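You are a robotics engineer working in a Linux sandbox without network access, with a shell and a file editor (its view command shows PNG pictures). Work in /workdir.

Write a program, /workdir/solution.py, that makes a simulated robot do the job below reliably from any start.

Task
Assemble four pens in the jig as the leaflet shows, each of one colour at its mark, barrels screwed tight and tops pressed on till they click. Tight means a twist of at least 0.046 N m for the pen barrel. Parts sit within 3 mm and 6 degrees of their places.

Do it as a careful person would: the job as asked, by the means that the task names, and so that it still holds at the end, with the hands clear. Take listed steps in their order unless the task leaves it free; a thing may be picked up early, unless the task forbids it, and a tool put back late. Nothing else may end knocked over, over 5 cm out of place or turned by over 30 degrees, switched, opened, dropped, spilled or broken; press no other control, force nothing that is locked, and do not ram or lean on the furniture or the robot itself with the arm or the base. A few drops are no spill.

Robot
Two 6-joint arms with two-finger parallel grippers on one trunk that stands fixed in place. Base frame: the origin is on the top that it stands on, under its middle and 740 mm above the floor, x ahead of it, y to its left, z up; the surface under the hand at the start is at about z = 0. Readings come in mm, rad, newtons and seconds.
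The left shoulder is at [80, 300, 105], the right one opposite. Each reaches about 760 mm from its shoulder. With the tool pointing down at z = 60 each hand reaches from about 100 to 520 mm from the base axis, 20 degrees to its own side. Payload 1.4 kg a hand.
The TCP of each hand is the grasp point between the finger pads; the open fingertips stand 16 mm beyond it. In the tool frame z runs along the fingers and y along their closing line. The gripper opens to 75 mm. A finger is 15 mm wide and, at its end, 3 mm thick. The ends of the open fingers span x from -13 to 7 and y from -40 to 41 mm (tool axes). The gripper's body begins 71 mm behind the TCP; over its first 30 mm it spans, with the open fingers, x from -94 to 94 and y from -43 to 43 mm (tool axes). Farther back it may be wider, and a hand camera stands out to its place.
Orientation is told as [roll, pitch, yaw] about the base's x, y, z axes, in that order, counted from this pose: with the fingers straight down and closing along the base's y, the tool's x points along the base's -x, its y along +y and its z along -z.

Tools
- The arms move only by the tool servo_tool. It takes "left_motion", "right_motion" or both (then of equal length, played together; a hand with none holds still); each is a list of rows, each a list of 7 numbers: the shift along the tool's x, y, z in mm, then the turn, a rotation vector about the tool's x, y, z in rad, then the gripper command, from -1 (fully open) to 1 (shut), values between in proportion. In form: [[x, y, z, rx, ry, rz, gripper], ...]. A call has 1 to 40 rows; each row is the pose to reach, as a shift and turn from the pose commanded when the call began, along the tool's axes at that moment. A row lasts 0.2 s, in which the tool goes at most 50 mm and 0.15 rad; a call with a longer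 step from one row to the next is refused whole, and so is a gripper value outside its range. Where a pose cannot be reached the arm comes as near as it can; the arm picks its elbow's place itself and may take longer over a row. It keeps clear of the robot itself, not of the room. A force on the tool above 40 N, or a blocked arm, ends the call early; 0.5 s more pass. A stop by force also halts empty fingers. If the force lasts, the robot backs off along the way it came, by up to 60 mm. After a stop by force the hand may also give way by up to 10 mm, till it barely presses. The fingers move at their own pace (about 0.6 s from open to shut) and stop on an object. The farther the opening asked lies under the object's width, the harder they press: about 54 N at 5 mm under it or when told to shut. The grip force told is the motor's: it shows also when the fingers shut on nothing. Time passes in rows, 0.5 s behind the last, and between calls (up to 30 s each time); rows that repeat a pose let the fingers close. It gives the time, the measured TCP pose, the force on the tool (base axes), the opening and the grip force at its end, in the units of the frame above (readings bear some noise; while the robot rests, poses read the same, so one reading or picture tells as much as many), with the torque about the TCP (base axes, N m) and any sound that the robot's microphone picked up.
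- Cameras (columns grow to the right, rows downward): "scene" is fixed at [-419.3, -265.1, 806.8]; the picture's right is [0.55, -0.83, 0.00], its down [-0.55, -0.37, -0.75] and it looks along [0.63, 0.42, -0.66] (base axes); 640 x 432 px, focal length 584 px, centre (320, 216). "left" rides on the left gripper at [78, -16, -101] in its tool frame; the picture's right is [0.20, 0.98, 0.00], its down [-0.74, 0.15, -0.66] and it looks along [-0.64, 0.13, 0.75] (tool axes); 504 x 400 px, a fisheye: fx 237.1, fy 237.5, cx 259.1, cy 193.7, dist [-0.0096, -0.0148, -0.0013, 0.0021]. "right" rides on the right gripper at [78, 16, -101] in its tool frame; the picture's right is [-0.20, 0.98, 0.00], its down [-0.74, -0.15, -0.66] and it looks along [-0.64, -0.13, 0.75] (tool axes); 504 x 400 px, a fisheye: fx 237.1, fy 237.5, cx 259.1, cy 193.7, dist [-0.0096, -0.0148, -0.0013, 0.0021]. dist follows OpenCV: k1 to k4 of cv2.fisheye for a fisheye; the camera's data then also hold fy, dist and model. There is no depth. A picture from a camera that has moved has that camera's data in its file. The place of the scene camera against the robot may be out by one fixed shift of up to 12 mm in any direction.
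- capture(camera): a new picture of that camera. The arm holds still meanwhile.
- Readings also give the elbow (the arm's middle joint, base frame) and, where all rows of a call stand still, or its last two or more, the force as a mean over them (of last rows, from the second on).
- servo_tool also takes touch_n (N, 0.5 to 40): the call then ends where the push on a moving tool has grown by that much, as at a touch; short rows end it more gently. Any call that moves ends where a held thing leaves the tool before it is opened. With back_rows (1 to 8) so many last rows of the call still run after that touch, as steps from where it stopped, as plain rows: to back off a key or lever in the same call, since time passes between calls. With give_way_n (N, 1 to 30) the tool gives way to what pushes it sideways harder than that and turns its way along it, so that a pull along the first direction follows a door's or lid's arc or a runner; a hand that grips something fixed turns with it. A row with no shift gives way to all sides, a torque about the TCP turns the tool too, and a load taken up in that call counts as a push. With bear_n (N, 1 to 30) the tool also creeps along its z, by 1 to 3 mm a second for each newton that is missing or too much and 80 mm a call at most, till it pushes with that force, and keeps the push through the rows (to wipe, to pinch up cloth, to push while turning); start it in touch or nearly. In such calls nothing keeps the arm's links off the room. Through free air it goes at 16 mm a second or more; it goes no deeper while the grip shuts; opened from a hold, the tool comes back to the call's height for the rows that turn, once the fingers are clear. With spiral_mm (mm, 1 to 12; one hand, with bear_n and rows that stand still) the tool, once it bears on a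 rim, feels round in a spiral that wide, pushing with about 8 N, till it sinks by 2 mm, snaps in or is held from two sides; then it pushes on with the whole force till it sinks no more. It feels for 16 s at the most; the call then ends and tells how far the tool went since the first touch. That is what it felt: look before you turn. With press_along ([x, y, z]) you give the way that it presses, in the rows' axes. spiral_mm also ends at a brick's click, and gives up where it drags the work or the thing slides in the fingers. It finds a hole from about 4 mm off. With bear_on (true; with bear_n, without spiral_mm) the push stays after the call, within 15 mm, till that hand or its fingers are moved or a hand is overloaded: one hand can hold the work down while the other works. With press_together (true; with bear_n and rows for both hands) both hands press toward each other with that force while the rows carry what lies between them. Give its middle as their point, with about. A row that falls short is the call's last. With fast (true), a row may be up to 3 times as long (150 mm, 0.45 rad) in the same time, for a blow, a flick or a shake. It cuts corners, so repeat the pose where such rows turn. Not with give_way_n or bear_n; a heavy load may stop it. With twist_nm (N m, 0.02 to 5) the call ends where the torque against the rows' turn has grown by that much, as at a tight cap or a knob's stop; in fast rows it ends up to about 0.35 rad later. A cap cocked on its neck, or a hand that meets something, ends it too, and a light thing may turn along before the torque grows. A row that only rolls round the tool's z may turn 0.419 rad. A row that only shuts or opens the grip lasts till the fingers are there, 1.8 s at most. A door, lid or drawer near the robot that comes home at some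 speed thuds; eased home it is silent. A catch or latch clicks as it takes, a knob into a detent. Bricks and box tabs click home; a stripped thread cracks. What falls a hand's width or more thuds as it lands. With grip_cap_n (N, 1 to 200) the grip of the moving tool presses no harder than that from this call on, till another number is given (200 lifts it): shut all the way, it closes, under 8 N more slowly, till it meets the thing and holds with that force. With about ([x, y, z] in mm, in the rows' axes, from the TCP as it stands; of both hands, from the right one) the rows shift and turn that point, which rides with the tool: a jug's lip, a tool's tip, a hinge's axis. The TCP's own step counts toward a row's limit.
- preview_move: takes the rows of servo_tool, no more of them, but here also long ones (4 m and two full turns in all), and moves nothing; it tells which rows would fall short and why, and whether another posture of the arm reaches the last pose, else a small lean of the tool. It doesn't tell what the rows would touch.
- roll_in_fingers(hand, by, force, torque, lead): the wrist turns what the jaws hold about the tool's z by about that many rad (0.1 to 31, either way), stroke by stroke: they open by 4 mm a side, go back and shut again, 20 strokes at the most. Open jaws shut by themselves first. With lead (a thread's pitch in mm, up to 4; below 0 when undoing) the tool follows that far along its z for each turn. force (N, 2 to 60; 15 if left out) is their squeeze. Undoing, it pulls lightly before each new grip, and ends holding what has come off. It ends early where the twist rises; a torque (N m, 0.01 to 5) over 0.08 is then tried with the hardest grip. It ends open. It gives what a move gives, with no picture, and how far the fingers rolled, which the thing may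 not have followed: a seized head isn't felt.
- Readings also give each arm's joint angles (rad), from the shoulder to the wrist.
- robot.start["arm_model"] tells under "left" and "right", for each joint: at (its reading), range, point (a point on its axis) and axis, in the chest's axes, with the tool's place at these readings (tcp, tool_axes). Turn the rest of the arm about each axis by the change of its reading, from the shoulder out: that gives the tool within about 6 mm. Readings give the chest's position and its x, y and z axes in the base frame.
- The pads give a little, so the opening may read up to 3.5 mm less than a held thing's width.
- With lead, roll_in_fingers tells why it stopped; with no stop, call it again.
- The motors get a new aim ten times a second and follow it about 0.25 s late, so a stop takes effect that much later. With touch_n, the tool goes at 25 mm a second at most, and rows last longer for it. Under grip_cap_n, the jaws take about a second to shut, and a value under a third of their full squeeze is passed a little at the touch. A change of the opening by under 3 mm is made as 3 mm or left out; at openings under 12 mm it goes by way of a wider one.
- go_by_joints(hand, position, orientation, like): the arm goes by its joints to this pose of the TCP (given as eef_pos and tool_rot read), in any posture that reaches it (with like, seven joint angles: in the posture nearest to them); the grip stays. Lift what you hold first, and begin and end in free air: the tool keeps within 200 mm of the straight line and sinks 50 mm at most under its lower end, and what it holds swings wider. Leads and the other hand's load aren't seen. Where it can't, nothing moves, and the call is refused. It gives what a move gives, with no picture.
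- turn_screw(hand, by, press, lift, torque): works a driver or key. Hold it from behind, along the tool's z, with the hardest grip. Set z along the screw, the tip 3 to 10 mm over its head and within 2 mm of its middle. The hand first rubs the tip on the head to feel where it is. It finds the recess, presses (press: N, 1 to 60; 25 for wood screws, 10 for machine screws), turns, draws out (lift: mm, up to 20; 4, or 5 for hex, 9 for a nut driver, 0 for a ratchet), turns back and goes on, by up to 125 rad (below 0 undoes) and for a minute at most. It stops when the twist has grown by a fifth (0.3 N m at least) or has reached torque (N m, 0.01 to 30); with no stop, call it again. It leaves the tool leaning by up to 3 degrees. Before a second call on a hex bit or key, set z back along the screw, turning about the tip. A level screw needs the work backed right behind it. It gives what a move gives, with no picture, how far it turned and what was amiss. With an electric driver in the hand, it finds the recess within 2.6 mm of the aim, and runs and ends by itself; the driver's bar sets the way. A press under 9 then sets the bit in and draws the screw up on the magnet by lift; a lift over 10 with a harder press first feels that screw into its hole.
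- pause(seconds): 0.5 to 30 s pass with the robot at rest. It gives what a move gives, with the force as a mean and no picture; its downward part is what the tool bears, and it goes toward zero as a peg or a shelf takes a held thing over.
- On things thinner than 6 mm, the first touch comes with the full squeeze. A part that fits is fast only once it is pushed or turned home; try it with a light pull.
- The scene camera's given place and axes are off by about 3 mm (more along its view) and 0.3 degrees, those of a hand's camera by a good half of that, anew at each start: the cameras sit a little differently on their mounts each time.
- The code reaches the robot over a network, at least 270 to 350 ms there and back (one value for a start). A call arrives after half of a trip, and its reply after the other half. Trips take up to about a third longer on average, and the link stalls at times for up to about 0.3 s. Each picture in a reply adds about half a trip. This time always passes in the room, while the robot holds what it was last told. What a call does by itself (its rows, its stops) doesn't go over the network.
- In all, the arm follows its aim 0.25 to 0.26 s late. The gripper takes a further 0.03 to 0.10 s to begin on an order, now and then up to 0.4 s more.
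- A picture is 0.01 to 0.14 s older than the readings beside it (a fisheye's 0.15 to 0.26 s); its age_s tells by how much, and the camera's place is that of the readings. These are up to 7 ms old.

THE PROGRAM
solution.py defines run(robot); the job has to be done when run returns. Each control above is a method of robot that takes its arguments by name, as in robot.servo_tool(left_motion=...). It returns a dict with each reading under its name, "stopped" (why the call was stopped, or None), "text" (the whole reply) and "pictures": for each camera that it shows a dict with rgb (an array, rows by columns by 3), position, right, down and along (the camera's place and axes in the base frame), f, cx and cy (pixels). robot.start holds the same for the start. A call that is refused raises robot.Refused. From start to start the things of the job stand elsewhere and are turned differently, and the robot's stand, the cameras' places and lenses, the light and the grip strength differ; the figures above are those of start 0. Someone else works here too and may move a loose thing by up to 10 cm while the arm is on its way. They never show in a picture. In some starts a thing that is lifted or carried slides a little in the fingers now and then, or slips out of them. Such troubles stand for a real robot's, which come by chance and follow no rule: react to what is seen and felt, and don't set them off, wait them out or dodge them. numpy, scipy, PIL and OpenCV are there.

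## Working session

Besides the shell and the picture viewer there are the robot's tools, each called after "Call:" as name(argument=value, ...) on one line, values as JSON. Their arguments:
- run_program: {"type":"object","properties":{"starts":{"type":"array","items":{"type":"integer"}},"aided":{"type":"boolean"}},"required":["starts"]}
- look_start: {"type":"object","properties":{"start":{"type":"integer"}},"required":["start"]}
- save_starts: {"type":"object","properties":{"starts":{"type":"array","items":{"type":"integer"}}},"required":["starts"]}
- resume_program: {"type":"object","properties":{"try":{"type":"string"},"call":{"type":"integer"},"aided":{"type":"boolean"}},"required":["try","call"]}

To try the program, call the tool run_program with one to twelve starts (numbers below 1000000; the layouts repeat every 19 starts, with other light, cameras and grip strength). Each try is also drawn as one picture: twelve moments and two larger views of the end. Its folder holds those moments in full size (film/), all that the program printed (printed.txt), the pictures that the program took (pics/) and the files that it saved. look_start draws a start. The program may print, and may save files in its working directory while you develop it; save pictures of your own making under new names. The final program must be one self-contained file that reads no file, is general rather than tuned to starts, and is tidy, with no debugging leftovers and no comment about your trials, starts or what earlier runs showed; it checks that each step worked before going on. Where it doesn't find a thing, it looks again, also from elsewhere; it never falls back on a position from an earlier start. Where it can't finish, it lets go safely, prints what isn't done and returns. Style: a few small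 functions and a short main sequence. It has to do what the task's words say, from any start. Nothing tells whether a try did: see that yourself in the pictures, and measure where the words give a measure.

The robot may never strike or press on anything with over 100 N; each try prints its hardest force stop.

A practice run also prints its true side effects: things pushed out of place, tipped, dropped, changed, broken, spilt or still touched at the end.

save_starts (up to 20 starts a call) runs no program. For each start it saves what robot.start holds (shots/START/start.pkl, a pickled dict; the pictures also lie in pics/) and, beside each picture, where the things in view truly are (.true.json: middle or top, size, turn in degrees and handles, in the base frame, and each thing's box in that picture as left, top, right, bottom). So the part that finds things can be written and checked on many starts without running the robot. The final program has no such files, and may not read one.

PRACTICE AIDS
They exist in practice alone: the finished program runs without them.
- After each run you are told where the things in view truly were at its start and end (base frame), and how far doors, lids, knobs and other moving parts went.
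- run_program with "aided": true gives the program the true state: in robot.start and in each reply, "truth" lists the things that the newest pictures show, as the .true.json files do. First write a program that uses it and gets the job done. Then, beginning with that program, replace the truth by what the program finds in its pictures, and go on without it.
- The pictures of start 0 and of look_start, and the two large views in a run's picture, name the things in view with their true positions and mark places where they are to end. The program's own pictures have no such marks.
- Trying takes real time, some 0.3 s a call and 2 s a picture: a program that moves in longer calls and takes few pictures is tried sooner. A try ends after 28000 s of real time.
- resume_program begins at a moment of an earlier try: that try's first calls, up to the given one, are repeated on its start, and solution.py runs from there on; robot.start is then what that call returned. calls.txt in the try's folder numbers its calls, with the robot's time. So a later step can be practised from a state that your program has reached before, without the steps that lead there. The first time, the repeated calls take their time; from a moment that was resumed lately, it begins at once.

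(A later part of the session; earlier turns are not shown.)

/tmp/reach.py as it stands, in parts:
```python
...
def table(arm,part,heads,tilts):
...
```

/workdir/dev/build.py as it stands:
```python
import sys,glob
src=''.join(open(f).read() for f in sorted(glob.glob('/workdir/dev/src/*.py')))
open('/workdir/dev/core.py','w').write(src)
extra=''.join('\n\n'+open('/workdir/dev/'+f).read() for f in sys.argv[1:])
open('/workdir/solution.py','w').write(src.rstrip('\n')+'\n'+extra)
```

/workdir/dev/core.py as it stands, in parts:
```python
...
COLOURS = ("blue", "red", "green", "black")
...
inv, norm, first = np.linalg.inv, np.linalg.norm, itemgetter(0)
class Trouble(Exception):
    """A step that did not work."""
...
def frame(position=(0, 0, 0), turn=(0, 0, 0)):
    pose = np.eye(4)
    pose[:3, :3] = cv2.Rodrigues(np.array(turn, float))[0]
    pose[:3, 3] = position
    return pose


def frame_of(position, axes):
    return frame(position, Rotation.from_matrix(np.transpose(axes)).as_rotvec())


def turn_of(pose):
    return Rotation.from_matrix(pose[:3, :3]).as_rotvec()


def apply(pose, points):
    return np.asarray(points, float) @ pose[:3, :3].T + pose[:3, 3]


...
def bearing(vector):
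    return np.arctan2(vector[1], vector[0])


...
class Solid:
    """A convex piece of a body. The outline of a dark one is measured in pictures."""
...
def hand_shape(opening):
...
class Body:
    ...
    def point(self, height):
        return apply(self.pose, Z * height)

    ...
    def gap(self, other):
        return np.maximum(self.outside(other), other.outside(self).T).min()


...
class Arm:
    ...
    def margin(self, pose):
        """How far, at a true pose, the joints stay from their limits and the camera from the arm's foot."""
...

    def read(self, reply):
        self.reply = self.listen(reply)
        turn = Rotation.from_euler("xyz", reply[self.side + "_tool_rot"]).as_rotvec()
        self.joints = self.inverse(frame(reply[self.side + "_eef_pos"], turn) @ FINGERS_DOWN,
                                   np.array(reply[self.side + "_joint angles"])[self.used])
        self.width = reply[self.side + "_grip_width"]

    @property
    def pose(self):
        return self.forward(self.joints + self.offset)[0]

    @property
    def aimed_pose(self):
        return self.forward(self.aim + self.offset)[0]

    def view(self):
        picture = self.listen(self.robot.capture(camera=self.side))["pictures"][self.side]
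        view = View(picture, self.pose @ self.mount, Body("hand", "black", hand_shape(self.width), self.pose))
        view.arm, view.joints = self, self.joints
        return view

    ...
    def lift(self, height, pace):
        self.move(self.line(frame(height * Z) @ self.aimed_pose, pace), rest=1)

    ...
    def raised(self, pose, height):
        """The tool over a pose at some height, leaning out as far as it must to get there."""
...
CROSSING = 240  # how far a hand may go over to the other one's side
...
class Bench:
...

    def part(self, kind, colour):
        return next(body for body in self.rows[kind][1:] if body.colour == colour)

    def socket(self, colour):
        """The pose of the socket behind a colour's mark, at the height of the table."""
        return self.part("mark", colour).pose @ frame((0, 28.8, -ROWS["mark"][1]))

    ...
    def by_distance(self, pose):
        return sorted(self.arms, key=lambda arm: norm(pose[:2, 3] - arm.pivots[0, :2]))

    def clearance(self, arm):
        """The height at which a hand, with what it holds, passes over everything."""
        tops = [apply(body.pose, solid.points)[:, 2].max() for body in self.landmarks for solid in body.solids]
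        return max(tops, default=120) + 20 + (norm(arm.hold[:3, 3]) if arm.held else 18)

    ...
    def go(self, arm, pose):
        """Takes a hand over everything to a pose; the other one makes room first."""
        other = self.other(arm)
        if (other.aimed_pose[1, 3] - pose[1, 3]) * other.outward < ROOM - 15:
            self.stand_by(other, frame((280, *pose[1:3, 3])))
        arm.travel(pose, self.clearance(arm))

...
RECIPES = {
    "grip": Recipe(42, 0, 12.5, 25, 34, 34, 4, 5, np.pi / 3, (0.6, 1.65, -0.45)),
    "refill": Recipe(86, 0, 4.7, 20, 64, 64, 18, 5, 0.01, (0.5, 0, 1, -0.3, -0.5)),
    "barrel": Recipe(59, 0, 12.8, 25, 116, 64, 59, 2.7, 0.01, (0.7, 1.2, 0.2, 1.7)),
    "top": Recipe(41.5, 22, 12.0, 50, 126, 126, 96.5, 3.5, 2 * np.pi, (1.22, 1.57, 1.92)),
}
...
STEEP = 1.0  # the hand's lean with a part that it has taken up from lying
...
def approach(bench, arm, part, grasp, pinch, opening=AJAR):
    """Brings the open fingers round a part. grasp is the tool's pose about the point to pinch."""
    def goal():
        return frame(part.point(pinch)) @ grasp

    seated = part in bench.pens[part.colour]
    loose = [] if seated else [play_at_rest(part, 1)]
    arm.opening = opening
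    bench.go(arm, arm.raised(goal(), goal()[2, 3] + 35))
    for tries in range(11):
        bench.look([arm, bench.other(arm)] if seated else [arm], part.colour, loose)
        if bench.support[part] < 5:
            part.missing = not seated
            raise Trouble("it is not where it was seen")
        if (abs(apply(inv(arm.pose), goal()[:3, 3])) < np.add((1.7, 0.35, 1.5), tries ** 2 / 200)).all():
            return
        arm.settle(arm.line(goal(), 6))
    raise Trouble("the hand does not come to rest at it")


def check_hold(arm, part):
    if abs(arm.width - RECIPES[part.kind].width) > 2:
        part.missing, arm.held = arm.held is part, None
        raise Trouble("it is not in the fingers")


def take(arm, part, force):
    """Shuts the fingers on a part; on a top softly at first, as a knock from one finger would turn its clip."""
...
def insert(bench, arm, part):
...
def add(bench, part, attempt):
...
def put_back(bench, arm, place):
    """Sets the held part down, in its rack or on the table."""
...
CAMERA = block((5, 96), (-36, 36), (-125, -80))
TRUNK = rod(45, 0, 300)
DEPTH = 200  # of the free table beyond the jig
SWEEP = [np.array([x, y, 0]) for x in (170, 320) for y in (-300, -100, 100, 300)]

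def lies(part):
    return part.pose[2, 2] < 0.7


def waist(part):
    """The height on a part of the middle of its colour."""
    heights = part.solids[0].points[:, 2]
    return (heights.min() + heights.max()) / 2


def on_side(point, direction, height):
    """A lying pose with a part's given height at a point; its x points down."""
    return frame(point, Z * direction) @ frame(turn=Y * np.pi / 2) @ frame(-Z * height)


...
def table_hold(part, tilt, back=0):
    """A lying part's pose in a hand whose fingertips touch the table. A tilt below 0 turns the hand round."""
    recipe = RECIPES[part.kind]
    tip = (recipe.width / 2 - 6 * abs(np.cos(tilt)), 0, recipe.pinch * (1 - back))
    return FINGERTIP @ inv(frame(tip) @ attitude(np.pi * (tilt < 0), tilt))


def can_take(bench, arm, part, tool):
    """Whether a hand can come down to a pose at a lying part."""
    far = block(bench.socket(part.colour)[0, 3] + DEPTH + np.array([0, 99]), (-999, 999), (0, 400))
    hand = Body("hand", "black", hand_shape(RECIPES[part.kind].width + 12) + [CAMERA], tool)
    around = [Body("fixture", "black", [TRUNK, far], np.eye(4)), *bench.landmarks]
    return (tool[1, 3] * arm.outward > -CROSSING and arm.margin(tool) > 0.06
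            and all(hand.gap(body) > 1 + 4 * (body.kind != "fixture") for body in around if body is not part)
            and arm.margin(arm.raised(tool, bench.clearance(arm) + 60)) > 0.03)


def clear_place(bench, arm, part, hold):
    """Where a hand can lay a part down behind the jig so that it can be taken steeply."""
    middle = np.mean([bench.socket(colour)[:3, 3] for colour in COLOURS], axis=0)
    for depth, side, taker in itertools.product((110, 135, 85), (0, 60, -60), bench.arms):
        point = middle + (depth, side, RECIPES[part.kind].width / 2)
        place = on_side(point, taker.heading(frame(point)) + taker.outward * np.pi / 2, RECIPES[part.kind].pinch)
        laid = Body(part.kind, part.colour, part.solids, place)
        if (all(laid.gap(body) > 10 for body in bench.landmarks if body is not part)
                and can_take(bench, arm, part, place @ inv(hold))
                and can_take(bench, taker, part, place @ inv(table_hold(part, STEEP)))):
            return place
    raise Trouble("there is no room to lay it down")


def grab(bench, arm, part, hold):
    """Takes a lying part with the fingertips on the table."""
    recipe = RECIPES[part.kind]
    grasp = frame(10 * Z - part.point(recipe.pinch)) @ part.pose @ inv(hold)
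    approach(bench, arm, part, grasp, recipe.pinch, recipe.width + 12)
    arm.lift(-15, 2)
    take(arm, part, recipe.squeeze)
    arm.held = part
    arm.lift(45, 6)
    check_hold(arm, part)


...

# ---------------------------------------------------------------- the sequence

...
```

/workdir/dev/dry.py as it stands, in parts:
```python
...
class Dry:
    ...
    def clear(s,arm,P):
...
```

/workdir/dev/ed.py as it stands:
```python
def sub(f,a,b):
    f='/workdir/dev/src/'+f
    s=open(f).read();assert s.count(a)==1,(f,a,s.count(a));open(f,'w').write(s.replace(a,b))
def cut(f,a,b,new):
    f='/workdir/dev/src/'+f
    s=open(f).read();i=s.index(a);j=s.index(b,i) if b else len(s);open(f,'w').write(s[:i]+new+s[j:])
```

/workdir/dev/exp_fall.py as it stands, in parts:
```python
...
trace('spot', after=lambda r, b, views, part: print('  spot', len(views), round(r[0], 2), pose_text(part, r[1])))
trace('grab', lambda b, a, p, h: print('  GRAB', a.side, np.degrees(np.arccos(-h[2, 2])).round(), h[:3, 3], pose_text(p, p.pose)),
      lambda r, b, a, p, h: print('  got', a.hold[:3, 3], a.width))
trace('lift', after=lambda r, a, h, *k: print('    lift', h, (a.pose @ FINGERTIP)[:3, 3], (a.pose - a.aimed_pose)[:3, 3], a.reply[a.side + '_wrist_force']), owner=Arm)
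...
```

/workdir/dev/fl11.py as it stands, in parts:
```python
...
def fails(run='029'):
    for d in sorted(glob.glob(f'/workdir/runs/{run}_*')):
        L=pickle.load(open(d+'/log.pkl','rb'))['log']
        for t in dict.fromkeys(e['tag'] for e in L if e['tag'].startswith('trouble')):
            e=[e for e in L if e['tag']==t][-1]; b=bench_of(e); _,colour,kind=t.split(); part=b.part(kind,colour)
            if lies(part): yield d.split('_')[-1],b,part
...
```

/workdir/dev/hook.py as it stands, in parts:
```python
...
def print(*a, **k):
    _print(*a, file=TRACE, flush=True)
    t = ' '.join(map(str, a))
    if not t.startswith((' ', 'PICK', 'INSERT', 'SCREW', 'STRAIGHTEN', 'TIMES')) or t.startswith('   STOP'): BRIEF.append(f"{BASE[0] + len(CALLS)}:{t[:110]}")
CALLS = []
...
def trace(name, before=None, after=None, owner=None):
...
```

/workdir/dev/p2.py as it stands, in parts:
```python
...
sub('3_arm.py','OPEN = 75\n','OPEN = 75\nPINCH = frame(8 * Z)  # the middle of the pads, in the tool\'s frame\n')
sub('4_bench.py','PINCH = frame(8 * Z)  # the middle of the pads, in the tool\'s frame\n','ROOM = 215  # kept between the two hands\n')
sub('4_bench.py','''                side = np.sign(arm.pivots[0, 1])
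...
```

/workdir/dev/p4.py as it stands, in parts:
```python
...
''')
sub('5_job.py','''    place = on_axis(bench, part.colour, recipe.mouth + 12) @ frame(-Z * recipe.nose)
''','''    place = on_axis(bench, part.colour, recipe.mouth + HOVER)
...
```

View /tmp/a.png

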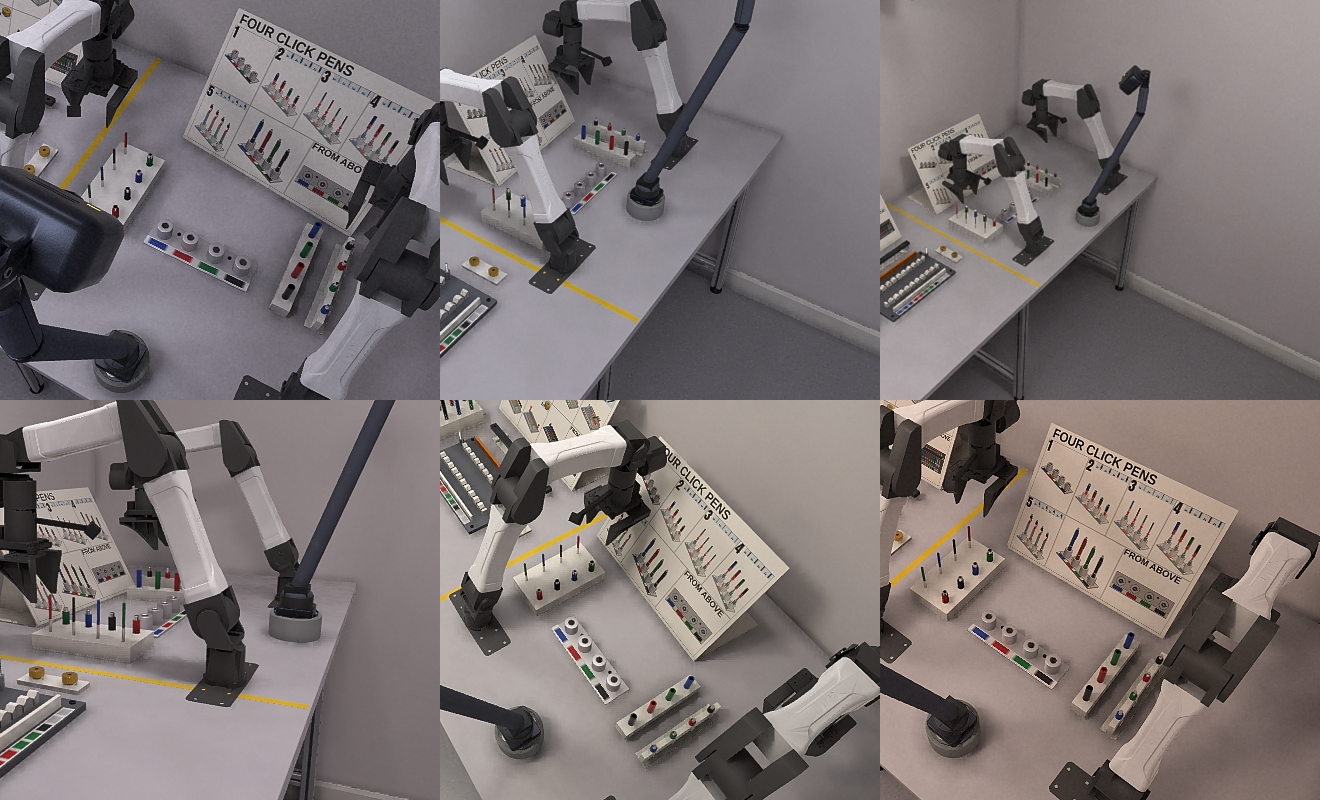

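```bash
cd /workdir/dev; cat > /tmp/e.py <<'EOF'
import sys; sys.path.insert(0,'/workdir/dev')
from ed import *
sub('5_job.py','''DEPTH = 200  # of the free table beyond the jig
''','''LEAFLET = Solid([(x, y, z) for x, z in ((200, 0), (340, 300), (340, 0)) for y in (-999, 999)])  # from the jig
''')
cut('5_job.py','def can_take(','def grab(','''def can_take(bench, arm, part, tool):
    """Whether a hand can come down to a pose at a lying part."""
    hand = Body("hand", "black", hand_shape(RECIPES[part.kind].width + 8) + [CAMERA], frame(4 * Z) @ tool)
    around = [Body("fixture", "black", [TRUNK], np.eye(4)), Body("fixture", "black", [LEAFLET], frame(bench.middle))]
    return (tool[1, 3] * arm.outward > -CROSSING and arm.margin(tool) > 0.06
            and all(hand.gap(body) > 1 + 4 * (body.kind in RECIPES) for body in around + bench.landmarks
                    if body is not part)
            and arm.margin(arm.raised(tool, bench.clearance(arm) + 60)) > 0.03)


def clear_place(bench, arm, part, hold):
    """Where a hand can lay a part down behind the jig so that it can be taken steeply."""
    recipe = RECIPES[part.kind]
    for depth, angle, side, taker in itertools.product((110, 85, 135), (1.05, 1.25), (0, 50, -50), bench.arms):
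        place = on_side(bench.middle + (depth, side, recipe.width / 2), angle * taker.outward, recipe.pinch)
        laid = Body(part.kind, part.colour, part.solids, place)
        if (can_take(bench, arm, part, place @ inv(hold))
                and can_take(bench, taker, part, place @ inv(table_hold(part, STEEP)))
                and all(laid.gap(body) > 10 for body in bench.landmarks if body is not part)):
            return place
    raise Trouble("there is no room to lay it down")


''')
cut('5_job.py','def grab(','# ---------------------------------------------------------------- the sequence','''def grab(bench, arm, part, tool, hold):
    """Takes a lying part with the fingertips on the table."""
    recipe = RECIPES[part.kind]
    approach(bench, arm, part, frame(10 * Z - part.point(recipe.pinch)) @ tool, recipe.pinch, recipe.width + 8)
    arm.lift(-15, 2)
    part.pose = frame_of(part.point(0), (tool @ hold)[:3, :3].T)
    take(arm, part, recipe.squeeze)
    arm.held = part
    arm.lift(45, 6)
    check_hold(arm, part)


def ways_to_take(bench, part, holds):
    """Arms that can get a lying part into one of some holds, each with the tool's pose; it may lean sideways."""
    for lean, hold, arm in itertools.product((0, 0.3, -0.3), holds, bench.by_distance(part.pose)):
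        tool = part.pose @ frame(turn=Z * lean) @ inv(hold)
        if can_take(bench, arm, part, tool):
            yield arm, tool, hold


def shift(bench, part):
    """Moves a lying part to a clear place."""
    holds = [table_hold(part, tilt * side, back)
             for back in (0.3, 0.5, 0, 0.7) for tilt in (1.57, 1.3, 1.85, 1.0, 2.15) for side in (1, -1)]
    for arm, tool, hold in ways_to_take(bench, part, holds):
        try:
            place = clear_place(bench, arm, part, hold)
        except Trouble:
            continue
        grab(bench, arm, part, tool, hold)
        return put_back(bench, arm, place)


def pick_up(bench, part, attempt):
    """Takes up a lying part so that it can be stood in its pen; returns the arm that holds it."""
    if part.kind == "top":
        raise Trouble("it has fallen over, and its clip cannot be set from there")
    steep = [table_hold(part, STEEP)]
    if not any(ways_to_take(bench, part, steep)):
        shift(bench, part)
    for arm, tool, hold in ways_to_take(bench, part, steep):
        grab(bench, arm, part, tool, hold)
        return arm
    raise Trouble("it lies where the fingers cannot get at it")


''')
sub('4_bench.py','''    def part(self, kind, colour):
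''','''    @property
    def middle(self):
        return np.mean([self.socket(colour)[:3, 3] for colour in COLOURS], axis=0)

    def part(self, kind, colour):
''')
sub('5_job.py','''        if (abs(apply(inv(arm.pose), goal()[:3, 3])) < np.add((1.7, 0.35, 1.5), tries ** 2 / 200)).all():
''','''        if (abs(apply(inv(arm.pose), goal()[:3, 3])) < slack + tries ** 2 / 200).all():
''')
sub('5_job.py','''    arm.opening = opening
    bench.go(''','''    slack = np.array((2.5, 1.5, 2.5) if lies(part) else (1.7, 0.35, 1.5))
    arm.opening = opening
    bench.go(''')
EOF
python3 /tmp/e.py; cat > mkcore.py <<'EOF'
import glob
src=''.join(open(f).read() for f in sorted(glob.glob('/workdir/dev/src/*.py')))
open('/workdir/dev/core.py','w').write(src)
compile(src,'x','exec'); print(len(src.splitlines()),'lines')
EOF
python3 mkcore.py; cat > fl13.py <<'EOF'
from fl11 import *
import core,time
def fake_grab(bench,arm,part,tool,hold):
    arm.hold=hold; MSG.append(f'grab {arm.side} tilt {np.degrees(np.arccos(-hold[2,2])):.0f}{"+" if hold[1,1]>0 else "-"} at {apply(inv(hold),Z*15.5)[2]:.0f} lean {np.degrees(turn_of(inv(part.pose)@tool@hold)[2]):.0f}')
def fake_put(bench,arm,place):
    PART[0].pose=place; MSG.append(f'put {apply(place,Z*RECIPES[PART[0].kind].pinch)-bench.middle} {np.degrees(bearing(place[:,2])):.0f}')
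core.grab=fake_grab; core.put_back=fake_put
MSG=[];PART=[None]
def attempt(s,b,part):
    MSG.clear(); PART[0]=part; t0=time.time(); ok=True
    head=f"{s:8} {str(part):13} {part.point(waist(part))} dir {np.degrees(bearing(part.pose[:,2])):.0f} "
    try: pick_up(b,part,0)
    except Trouble as t: MSG.append(str(t)); ok=False
    print(head,'; '.join(MSG),'%.0fs'%(time.time()-t0),flush=True); return ok
if __name__=='__main__':
    for s,b,part in fails(): attempt(s,b,part)
EOF
python3 fl13.py
```

```text
1473 lines
start0   blue grip     [301.35 142.71   7.74] dir -171  grab left tilt 90- at 29 lean 0; put [110.     0.     6.25] 72; grab left tilt 57+ at 42 lean -0 1s
start0   red refill    [284.66 165.28   2.62] dir 174  it lies where the fingers cannot get at it 3s
start10  blue grip     [222.57 102.54   5.15] dir -89  grab left tilt 106+ at 21 lean -0; put [110.     0.     6.25] -72; grab right tilt 57+ at 42 lean 0 1s
start10  black refill  [205.37  72.46  12.38] dir 147  grab right tilt 90+ at 43 lean 0; put [110.     0.     2.35] 72; grab left tilt 57+ at 86 lean -0 1s
start12  blue grip     [304.21 163.51   9.99] dir 174  it lies where the fingers cannot get at it 3s
start12  black refill  [341.35  29.35   3.26] dir 171  grab left tilt 90- at 60 lean 0; put [110.     0.     2.35] 72; grab left tilt 57+ at 86 lean -0 1s
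start12  green barrel  [ 372.56 -209.34   14.49] dir 153  it lies where the fingers cannot get at it 3s
start2   blue grip     [350.59 101.43   9.03] dir -177  grab left tilt 90- at 29 lean -0; put [85.    0.    6.25] 60; grab left tilt 57+ at 42 lean -0 1s
start2   green refill  [233.41  93.26   3.54] dir -159  grab left tilt 57+ at 86 lean 0 0s
start2   green barrel  [ 361.08 -141.24    6.75] dir -32  grab right tilt 90- at 41 lean 0; put [110.    0.    6.4] -72; grab right tilt 57+ at 59 lean 0 1s
start4   red grip      [301.54 115.04   7.99] dir -27  grab right tilt 57+ at 42 lean 17 0s
start4   black refill  [332.89  34.96   4.08] dir 123  grab right tilt 90+ at 60 lean -0; put [110.     0.     2.35] 72; grab left tilt 57+ at 86 lean -0 1s
start6   red grip      [285.74 238.68   6.67] dir 38  grab left tilt 106- at 29 lean 0; put [110.     0.     6.25] 72; grab left tilt 57+ at 42 lean -0 0s
start6   black refill  [275.72  42.8    7.27] dir 19  grab left tilt 90- at 43 lean -0; put [110.     0.     2.35] 72; grab left tilt 57+ at 86 lean -0 1s
start6   green barrel  [377.8  -91.14  37.1 ] dir -19  grab right tilt 106+ at 18 lean -0; put [110.    0.    6.4] 72; grab left tilt 57+ at 59 lean -0 2s
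```

```bash
cd /workdir/dev; python3 - <<'EOF'
s=open('exp_fall.py').read()
s=s.replace("trace('grab', lambda b, a, p, h: print","trace('grab', lambda b, a, p, t, h: print").replace("lambda r, b, a, p, h: print('  got', a.hold[:3, 3], a.width)","lambda r, b, a, p, t, h: print('  held', a.hold[:3, 3], a.width)")
open('exp_fall.py','w').write(s)
s=open('hook.py').read()
s=s.replace("'STRAIGHTEN', 'TIMES'","'SEARCH', 'TIMES'")
open('hook.py','w').write(s)
EOF
python3 build.py hook.py exp_fall.py
```

```text
(no output)
```

Call:
run_program(starts=[0,2,4,6,10,12], aided=true)

```text
start 0: the program ran to its end; ended at 834 s after 298 calls; force stops 0; side effects: none; picture: runs/030_start0/film.png
truly, at the start (base frame, mm): pen grip middle [305.0, 205.0, 33.0], turned -90.0 degrees; ink refill middle [254.0, 264.0, 52.0], turned -90.0 degrees; pen grip middle [205.0, 205.0, 33.0], turned -80.0 degrees; ink refill middle [354.0, 264.0, 52.0], turned -90.0 degrees; pen grip middle [355.0, 205.0, 33.0], turned -70.0 degrees; pen grip middle [255.0, 205.0, 33.0], turned -60.0 degrees; ink refill middle [304.0, 264.0, 52.0], turned -90.0 degrees; pen barrel middle [355.0, -160.0, 38.0], turned -90.0 degrees; pen top middle [205.0, -232.0, 42.0], turned -90.0 degrees; pen barrel middle [255.0, -160.0, 38.0], turned -90.0 degrees; pen top middle [305.0, -232.0, 42.0], turned -90.0 degrees; pen barrel middle [305.0, -160.0, 38.0], turned -90.0 degrees; pen top middle [255.0, -232.0, 42.0], turned -90.0 degrees; pen barrel middle [205.0, -160.0, 38.0], turned -90.0 degrees; pen top middle [355.0, -232.0, 42.0], turned -90.0 degrees; large thumb nut middle [280.0, 430.0, 16.0], turned 90.0 degrees
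truly, at the end (base frame, mm): pen grip middle [230.0, 104.0, 34.0], turned -90.0 degrees; ink refill middle [247.0, 225.0, 33.0], turned -92.0 degrees; pen grip middle [230.0, 48.0, 34.0], turned -29.0 degrees; pen grip middle [355.0, 205.0, 33.0], turned -70.0 degrees; pen grip middle [255.0, 205.0, 33.0], turned -60.0 degrees; ink refill middle [304.0, 264.0, 52.0], turned -90.0 degrees; pen barrel middle [355.0, -160.0, 38.0], turned -90.0 degrees; pen top middle [205.0, -232.0, 42.0], turned -90.0 degrees; pen barrel middle [232.0, 46.0, 94.0], turned -40.0 degrees; pen top middle [305.0, -232.0, 42.0], turned -90.0 degrees; pen barrel middle [305.0, -160.0, 38.0], turned -90.0 degrees; pen top middle [255.0, -232.0, 42.0], turned -90.0 degrees; pen barrel middle [205.0, -160.0, 38.0], turned -90.0 degrees; pen top middle [355.0, -232.0, 42.0], turned -90.0 degrees; large thumb nut middle [220.0, 430.0, 16.0], turned 90.0 degrees; leaflet middle [544.0, -29.0, 133.0], turned -99.0 degrees
34:DROP blue grip [243. 100. 171.]; 34:blue grip: let fall; 92:OK blue grip; 106:DROP blue refill [268. 161. 218.]; 106:blue refill: let fall; 119:blue refill: it lies where the fingers cannot get at it; 122:blue refill: it lies where the fingers cannot get at it; 125:blue refill: it lies where the fingers cannot get at it; 128:blue refill: it lies where the fingers cannot get at it; 131:blue refill: it lies where the fingers cannot get at it; 134:FAILED blue refill; 224:DROP red barrel [259.   0. 210.]; 224:red barrel: let fall; 294:OK red barrel | real 584

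start 2: the program ran to its end; ended at 685 s after 265 calls; force stops 0; side effects: none; picture: runs/030_start2/film.png
truly, at the start (base frame, mm): pen grip middle [355.0, 155.0, 33.0], turned -90.0 degrees; ink refill middle [304.0, 214.0, 52.0], turned -90.0 degrees; pen grip middle [255.0, 155.0, 33.0], turned -80.0 degrees; ink refill middle [404.0, 214.0, 52.0], turned -90.0 degrees; pen grip middle [405.0, 155.0, 33.0], turned -70.0 degrees; ink refill middle [254.0, 214.0, 52.0], turned -90.0 degrees; pen grip middle [305.0, 155.0, 33.0], turned -60.0 degrees; ink refill middle [354.0, 214.0, 52.0], turned -90.0 degrees; pen barrel middle [405.0, -210.0, 38.0], turned -90.0 degrees; pen top middle [255.0, -282.0, 42.0], turned -90.0 degrees; pen barrel middle [305.0, -210.0, 38.0], turned -90.0 degrees; pen top middle [355.0, -282.0, 42.0], turned -90.0 degrees; pen barrel middle [355.0, -210.0, 38.0], turned -90.0 degrees; pen top middle [305.0, -282.0, 42.0], turned -90.0 degrees; pen barrel middle [255.0, -210.0, 38.0], turned -90.0 degrees; pen top middle [405.0, -282.0, 42.0], turned -90.0 degrees
truly, at the end (base frame, mm): pen grip middle [280.0, 54.0, 34.0], turned -90.0 degrees; ink refill middle [282.0, 54.0, 67.0], turned -44.0 degrees; pen grip middle [255.0, 155.0, 33.0], turned -80.0 degrees; ink refill middle [404.0, 214.0, 52.0], turned -90.0 degrees; pen grip middle [405.0, 155.0, 33.0], turned -70.0 degrees; ink refill middle [254.0, 214.0, 52.0], turned -90.0 degrees; pen grip middle [305.0, 155.0, 33.0], turned -60.0 degrees; ink refill middle [354.0, 214.0, 52.0], turned -90.0 degrees; pen barrel middle [284.0, -35.0, 11.0], turned -180.0 degrees; pen top middle [255.0, -282.0, 42.0], turned -90.0 degrees; pen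 barrel middle [305.0, -210.0, 38.0], turned -90.0 degrees; pen top middle [355.0, -282.0, 42.0], turned -90.0 degrees; pen barrel middle [355.0, -210.0, 38.0], turned -90.0 degrees; pen top middle [305.0, -282.0, 42.0], turned -90.0 degrees; pen barrel middle [255.0, -210.0, 38.0], turned -90.0 degrees; pen top middle [405.0, -282.0, 42.0], turned -90.0 degrees
28:DROP blue grip [331.  99. 169.]; 28:blue grip: let fall; 49:blue grip: it is not where it was seen; 70:   STOP servo_tool stopped in row 7 (left hand): the held thing left the tool; the commanded pose is now the m; 72:blue grip: the left arm did not get through: stopped in row 7 (left hand): the held thing left the tool; the c; 80:blue grip: it is not where it was seen; 116:blue grip: it does not sit right; 149:OK blue grip; 167:DROP blue refill [309. 124. 217.]; 167:blue refill: let fall; 212:OK blue refill; 232:DROP blue barrel [314.  22. 207.]; 232:blue barrel: let fall; 247:blue barrel: it lies where the fingers cannot get at it; 250:blue barrel: it lies where the fingers cannot get at it; 253:blue barrel: it lies where the fingers cannot get at it; 256:blue barrel: it lies where the fingers cannot get at it; 259:blue barrel: it lies where the fingers cannot get at it; 262:FAILED  | real 476

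start 4: the program ran to its end; ended at 659 s after 232 calls; force stops 0; side effects: none; picture: runs/030_start4/film.png
truly, at the start (base frame, mm): pen grip middle [355.0, 155.0, 33.0], turned -90.0 degrees; ink refill middle [304.0, 214.0, 52.0], turned -90.0 degrees; pen grip middle [255.0, 155.0, 33.0], turned -80.0 degrees; ink refill middle [404.0, 214.0, 52.0], turned -90.0 degrees; pen grip middle [405.0, 155.0, 33.0], turned -70.0 degrees; ink refill middle [254.0, 214.0, 52.0], turned -90.0 degrees; pen grip middle [305.0, 155.0, 33.0], turned -60.0 degrees; ink refill middle [354.0, 214.0, 52.0], turned -90.0 degrees; pen barrel middle [405.0, -210.0, 38.0], turned -90.0 degrees; pen top middle [255.0, -282.0, 42.0], turned -90.0 degrees; pen barrel middle [305.0, -210.0, 38.0], turned -90.0 degrees; pen top middle [355.0, -282.0, 42.0], turned -90.0 degrees; pen barrel middle [355.0, -210.0, 38.0], turned -90.0 degrees; pen top middle [305.0, -282.0, 42.0], turned -90.0 degrees; pen barrel middle [255.0, -210.0, 38.0], turned -90.0 degrees; pen top middle [405.0, -282.0, 42.0], turned -90.0 degrees
truly, at the end (base frame, mm): pen grip middle [355.0, 155.0, 33.0], turned -90.0 degrees; ink refill middle [304.0, 214.0, 52.0], turned -90.0 degrees; pen grip middle [280.0, -2.0, 34.0], turned -86.0 degrees; pen grip middle [405.0, 155.0, 33.0], turned -70.0 degrees; ink refill middle [254.0, 214.0, 52.0], turned -90.0 degrees; pen grip middle [305.0, 155.0, 33.0], turned -60.0 degrees; ink refill middle [354.0, 214.0, 52.0], turned -90.0 degrees; pen barrel middle [405.0, -210.0, 38.0], turned -90.0 degrees; pen top middle [255.0, -282.0, 42.0], turned -90.0 degrees; pen barrel middle [280.0, -2.0, 94.0], turned -108.0 degrees;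 pen top middle [355.0, -282.0, 42.0], turned -90.0 degrees; pen barrel middle [355.0, -210.0, 38.0], turned -90.0 degrees; pen top middle [305.0, -282.0, 42.0], turned -90.0 degrees; pen barrel middle [255.0, -210.0, 38.0], turned -90.0 degrees; pen top middle [405.0, -282.0, 42.0], turned -90.0 degrees; large thumb nut middle [270.0, 380.0, 16.0], turned 90.0 degrees
26:DROP red grip [280.  79. 181.]; 26:red grip: let fall; 66:OK red grip; 78:DROP red refill [284.   3. 219.]; 78:red refill: let fall; 152:OK red refill; 172:DROP red barrel [318. -88. 209.]; 172:red barrel: let fall; 229:OK red barrel | real 480

start 6: the program ran to its end; ended at 910 s after 306 calls; force stops 0; side effects: none; picture: runs/030_start6/film.png
truly, at the start (base frame, mm): pen grip middle [355.0, 305.0, 33.0], turned -90.0 degrees; ink refill middle [304.0, 364.0, 52.0], turned -90.0 degrees; pen grip middle [255.0, 305.0, 33.0], turned -80.0 degrees; ink refill middle [404.0, 364.0, 52.0], turned -90.0 degrees; pen grip middle [405.0, 305.0, 33.0], turned -70.0 degrees; ink refill middle [254.0, 364.0, 52.0], turned -90.0 degrees; pen grip middle [305.0, 305.0, 33.0], turned -60.0 degrees; ink refill middle [354.0, 364.0, 52.0], turned -90.0 degrees; pen barrel middle [405.0, -60.0, 38.0], turned -90.0 degrees; pen top middle [255.0, -132.0, 42.0], turned -90.0 degrees; pen barrel middle [305.0, -60.0, 38.0], turned -90.0 degrees; pen top middle [355.0, -132.0, 42.0], turned -90.0 degrees; pen barrel middle [355.0, -60.0, 38.0], turned -90.0 degrees; pen top middle [305.0, -132.0, 42.0], turned -90.0 degrees; pen barrel middle [255.0, -60.0, 38.0], turned -90.0 degrees; pen top middle [405.0, -132.0, 42.0], turned -90.0 degrees
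truly, at the end (base frame, mm): pen grip middle [355.0, 305.0, 33.0], turned -90.0 degrees; ink refill middle [304.0, 364.0, 52.0], turned -90.0 degrees; pen grip middle [356.0, 269.0, 6.0], turned -84.0 degrees; ink refill middle [404.0, 364.0, 52.0], turned -90.0 degrees; pen grip middle [405.0, 305.0, 33.0], turned -70.0 degrees; ink refill middle [254.0, 364.0, 52.0], turned -90.0 degrees; pen grip middle [280.0, 36.0, 34.0], turned -90.0 degrees; pen barrel middle [405.0, -60.0, 38.0], turned -90.0 degrees; pen top middle [255.0, -132.0, 42.0], turned -90.0 degrees; pen barrel middle [305.0, -60.0, 38.0], turned -90.0 degrees; pen top middle [355.0, -132.0, 42.0], turned -90.0 degrees; pen barrel middle [355.0, -60.0, 38.0], turned -90.0 degrees; pen top middle [305.0, -132.0, 42.0], turned -90.0 degrees; pen barrel middle [281.0, 36.0, 94.0], turned -38.0 degrees; pen top middle [405.0, -132.0, 42.0], turned -90.0 degrees; large thumb nut middle [270.0, 530.0, 16.0], turned 90.0 degrees
37:DROP red grip [290. 172. 174.]; 37:red grip: let fall; 49:red grip: it lies where the fingers cannot get at it; 52:red grip: it lies where the fingers cannot get at it; 55:red grip: it lies where the fingers cannot get at it; 58:red grip: it lies where the fingers cannot get at it; 61:red grip: it lies where the fingers cannot get at it; 64:FAILED red grip; 109:DROP black refill [277.  21. 216.]; 109:black refill: let fall; 189:OK black refill; 214:DROP black barrel [258. -50. 209.]; 214:black barrel: let fall; 297:black barrel: it does not go in; 304:OK black barrel | real 677

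start 10: the program ran to its end; ended at 707 s after 261 calls; force stops 0; side effects: none; picture: runs/030_start10/film.png
truly, at the start (base frame, mm): pen grip middle [255.0, 205.0, 33.0], turned -90.0 degrees; ink refill middle [204.0, 264.0, 52.0], turned -90.0 degrees; pen grip middle [155.0, 205.0, 33.0], turned -80.0 degrees; ink refill middle [304.0, 264.0, 52.0], turned -90.0 degrees; pen grip middle [305.0, 205.0, 33.0], turned -70.0 degrees; ink refill middle [154.0, 264.0, 52.0], turned -90.0 degrees; pen grip middle [205.0, 205.0, 33.0], turned -60.0 degrees; ink refill middle [254.0, 264.0, 52.0], turned -90.0 degrees; pen barrel middle [305.0, -160.0, 38.0], turned -90.0 degrees; pen top middle [155.0, -232.0, 42.0], turned -90.0 degrees; pen barrel middle [205.0, -160.0, 38.0], turned -90.0 degrees; pen top middle [255.0, -232.0, 42.0], turned -90.0 degrees; pen barrel middle [255.0, -160.0, 38.0], turned -90.0 degrees; pen top middle [205.0, -232.0, 42.0], turned -90.0 degrees; pen barrel middle [155.0, -160.0, 38.0], turned -90.0 degrees; pen top middle [305.0, -232.0, 42.0], turned -90.0 degrees
truly, at the end (base frame, mm): pen grip middle [188.0, 171.0, 6.0], turned 94.0 degrees; ink refill middle [204.0, 264.0, 52.0], turned -90.0 degrees; pen grip middle [155.0, 205.0, 33.0], turned -80.0 degrees; ink refill middle [304.0, 264.0, 52.0], turned -90.0 degrees; pen grip middle [305.0, 205.0, 33.0], turned -70.0 degrees; ink refill middle [154.0, 264.0, 52.0], turned -90.0 degrees; pen grip middle [180.0, -64.0, 34.0], turned -30.0 degrees; ink refill middle [182.0, -65.0, 67.0], turned 33.0 degrees; pen barrel middle [305.0, -160.0, 38.0], turned -90.0 degrees; pen top middle [155.0, -232.0, 42.0], turned -90.0 degrees;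 pen barrel middle [205.0, -160.0, 38.0], turned -90.0 degrees; pen top middle [255.0, -232.0, 42.0], turned -90.0 degrees; pen barrel middle [255.0, -160.0, 38.0], turned -90.0 degrees; pen top middle [205.0, -232.0, 42.0], turned -90.0 degrees; pen barrel middle [34.0, -133.0, 7.0], turned -104.0 degrees; pen top middle [305.0, -232.0, 42.0], turned -90.0 degrees
34:DROP blue grip [207. 117. 171.]; 34:blue grip: let fall; 47:blue grip: it lies where the fingers cannot get at it; 50:blue grip: it lies where the fingers cannot get at it; 53:blue grip: it lies where the fingers cannot get at it; 56:blue grip: it lies where the fingers cannot get at it; 59:blue grip: it lies where the fingers cannot get at it; 62:FAILED blue grip; 113:DROP black refill [225. -20. 224.]; 113:black refill: let fall; 203:OK black refill; 222:DROP black barrel [ 174. -128.  209.]; 222:black barrel: let fall; 244:black barrel: it lies where the fingers cannot get at it; 247:black barrel: it lies where the fingers cannot get at it; 250:black barrel: it lies where the fingers cannot get at it; 253:black barrel: it lies where the fingers cannot get at it; 256:black barrel: it lies where the fingers cannot get at it; 259:FAILED black barrel | real 518

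start 12: the program ran to its end; ended at 644 s after 223 calls; force stops 0; side effects: none; picture: runs/030_start12/film.png
truly, at the start (base frame, mm): pen grip middle [355.0, 205.0, 33.0], turned -90.0 degrees; ink refill middle [304.0, 264.0, 52.0], turned -90.0 degrees; pen grip middle [255.0, 205.0, 33.0], turned -80.0 degrees; ink refill middle [404.0, 264.0, 52.0], turned -90.0 degrees; pen grip middle [405.0, 205.0, 33.0], turned -70.0 degrees; ink refill middle [254.0, 264.0, 52.0], turned -90.0 degrees; pen grip middle [305.0, 205.0, 33.0], turned -60.0 degrees; ink refill middle [354.0, 264.0, 52.0], turned -90.0 degrees; pen barrel middle [405.0, -160.0, 38.0], turned -90.0 degrees; pen top middle [255.0, -232.0, 42.0], turned -90.0 degrees; pen barrel middle [305.0, -160.0, 38.0], turned -90.0 degrees; pen top middle [355.0, -232.0, 42.0], turned -90.0 degrees; pen barrel middle [355.0, -160.0, 38.0], turned -90.0 degrees; pen top middle [305.0, -232.0, 42.0], turned -90.0 degrees; pen barrel middle [255.0, -160.0, 38.0], turned -90.0 degrees; pen top middle [405.0, -232.0, 42.0], turned -90.0 degrees
truly, at the end (base frame, mm): pen grip middle [280.0, 104.0, 34.0], turned -30.0 degrees; pen grip middle [255.0, 205.0, 33.0], turned -80.0 degrees; ink refill middle [404.0, 264.0, 52.0], turned -90.0 degrees; pen grip middle [405.0, 205.0, 33.0], turned -70.0 degrees; ink refill middle [254.0, 264.0, 52.0], turned -90.0 degrees; pen grip middle [305.0, 205.0, 33.0], turned -60.0 degrees; ink refill middle [354.0, 264.0, 52.0], turned -90.0 degrees; pen barrel middle [280.0, 103.0, 94.0], turned -93.0 degrees; pen top middle [255.0, -232.0, 42.0], turned -90.0 degrees; pen barrel middle [305.0, -160.0, 38.0], turned -90.0 degrees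; pen top middle [355.0, -232.0, 42.0], turned -90.0 degrees; pen barrel middle [355.0, -160.0, 38.0], turned -90.0 degrees; pen top middle [305.0, -232.0, 42.0], turned -90.0 degrees; pen barrel middle [255.0, -160.0, 38.0], turned -90.0 degrees; pen top middle [405.0, -232.0, 42.0], turned -90.0 degrees; large thumb nut middle [270.0, 430.0, 16.0], turned 90.0 degrees
34:DROP blue grip [296. 105. 169.]; 34:blue grip: let fall; 96:OK blue grip; 110:DROP blue refill [285.  95. 219.]; 110:blue refill: let fall; 152:OK blue refill; 168:DROP blue barrel [388. -67. 207.]; 168:blue barrel: let fall; 220:OK blue barrel | real 460
```

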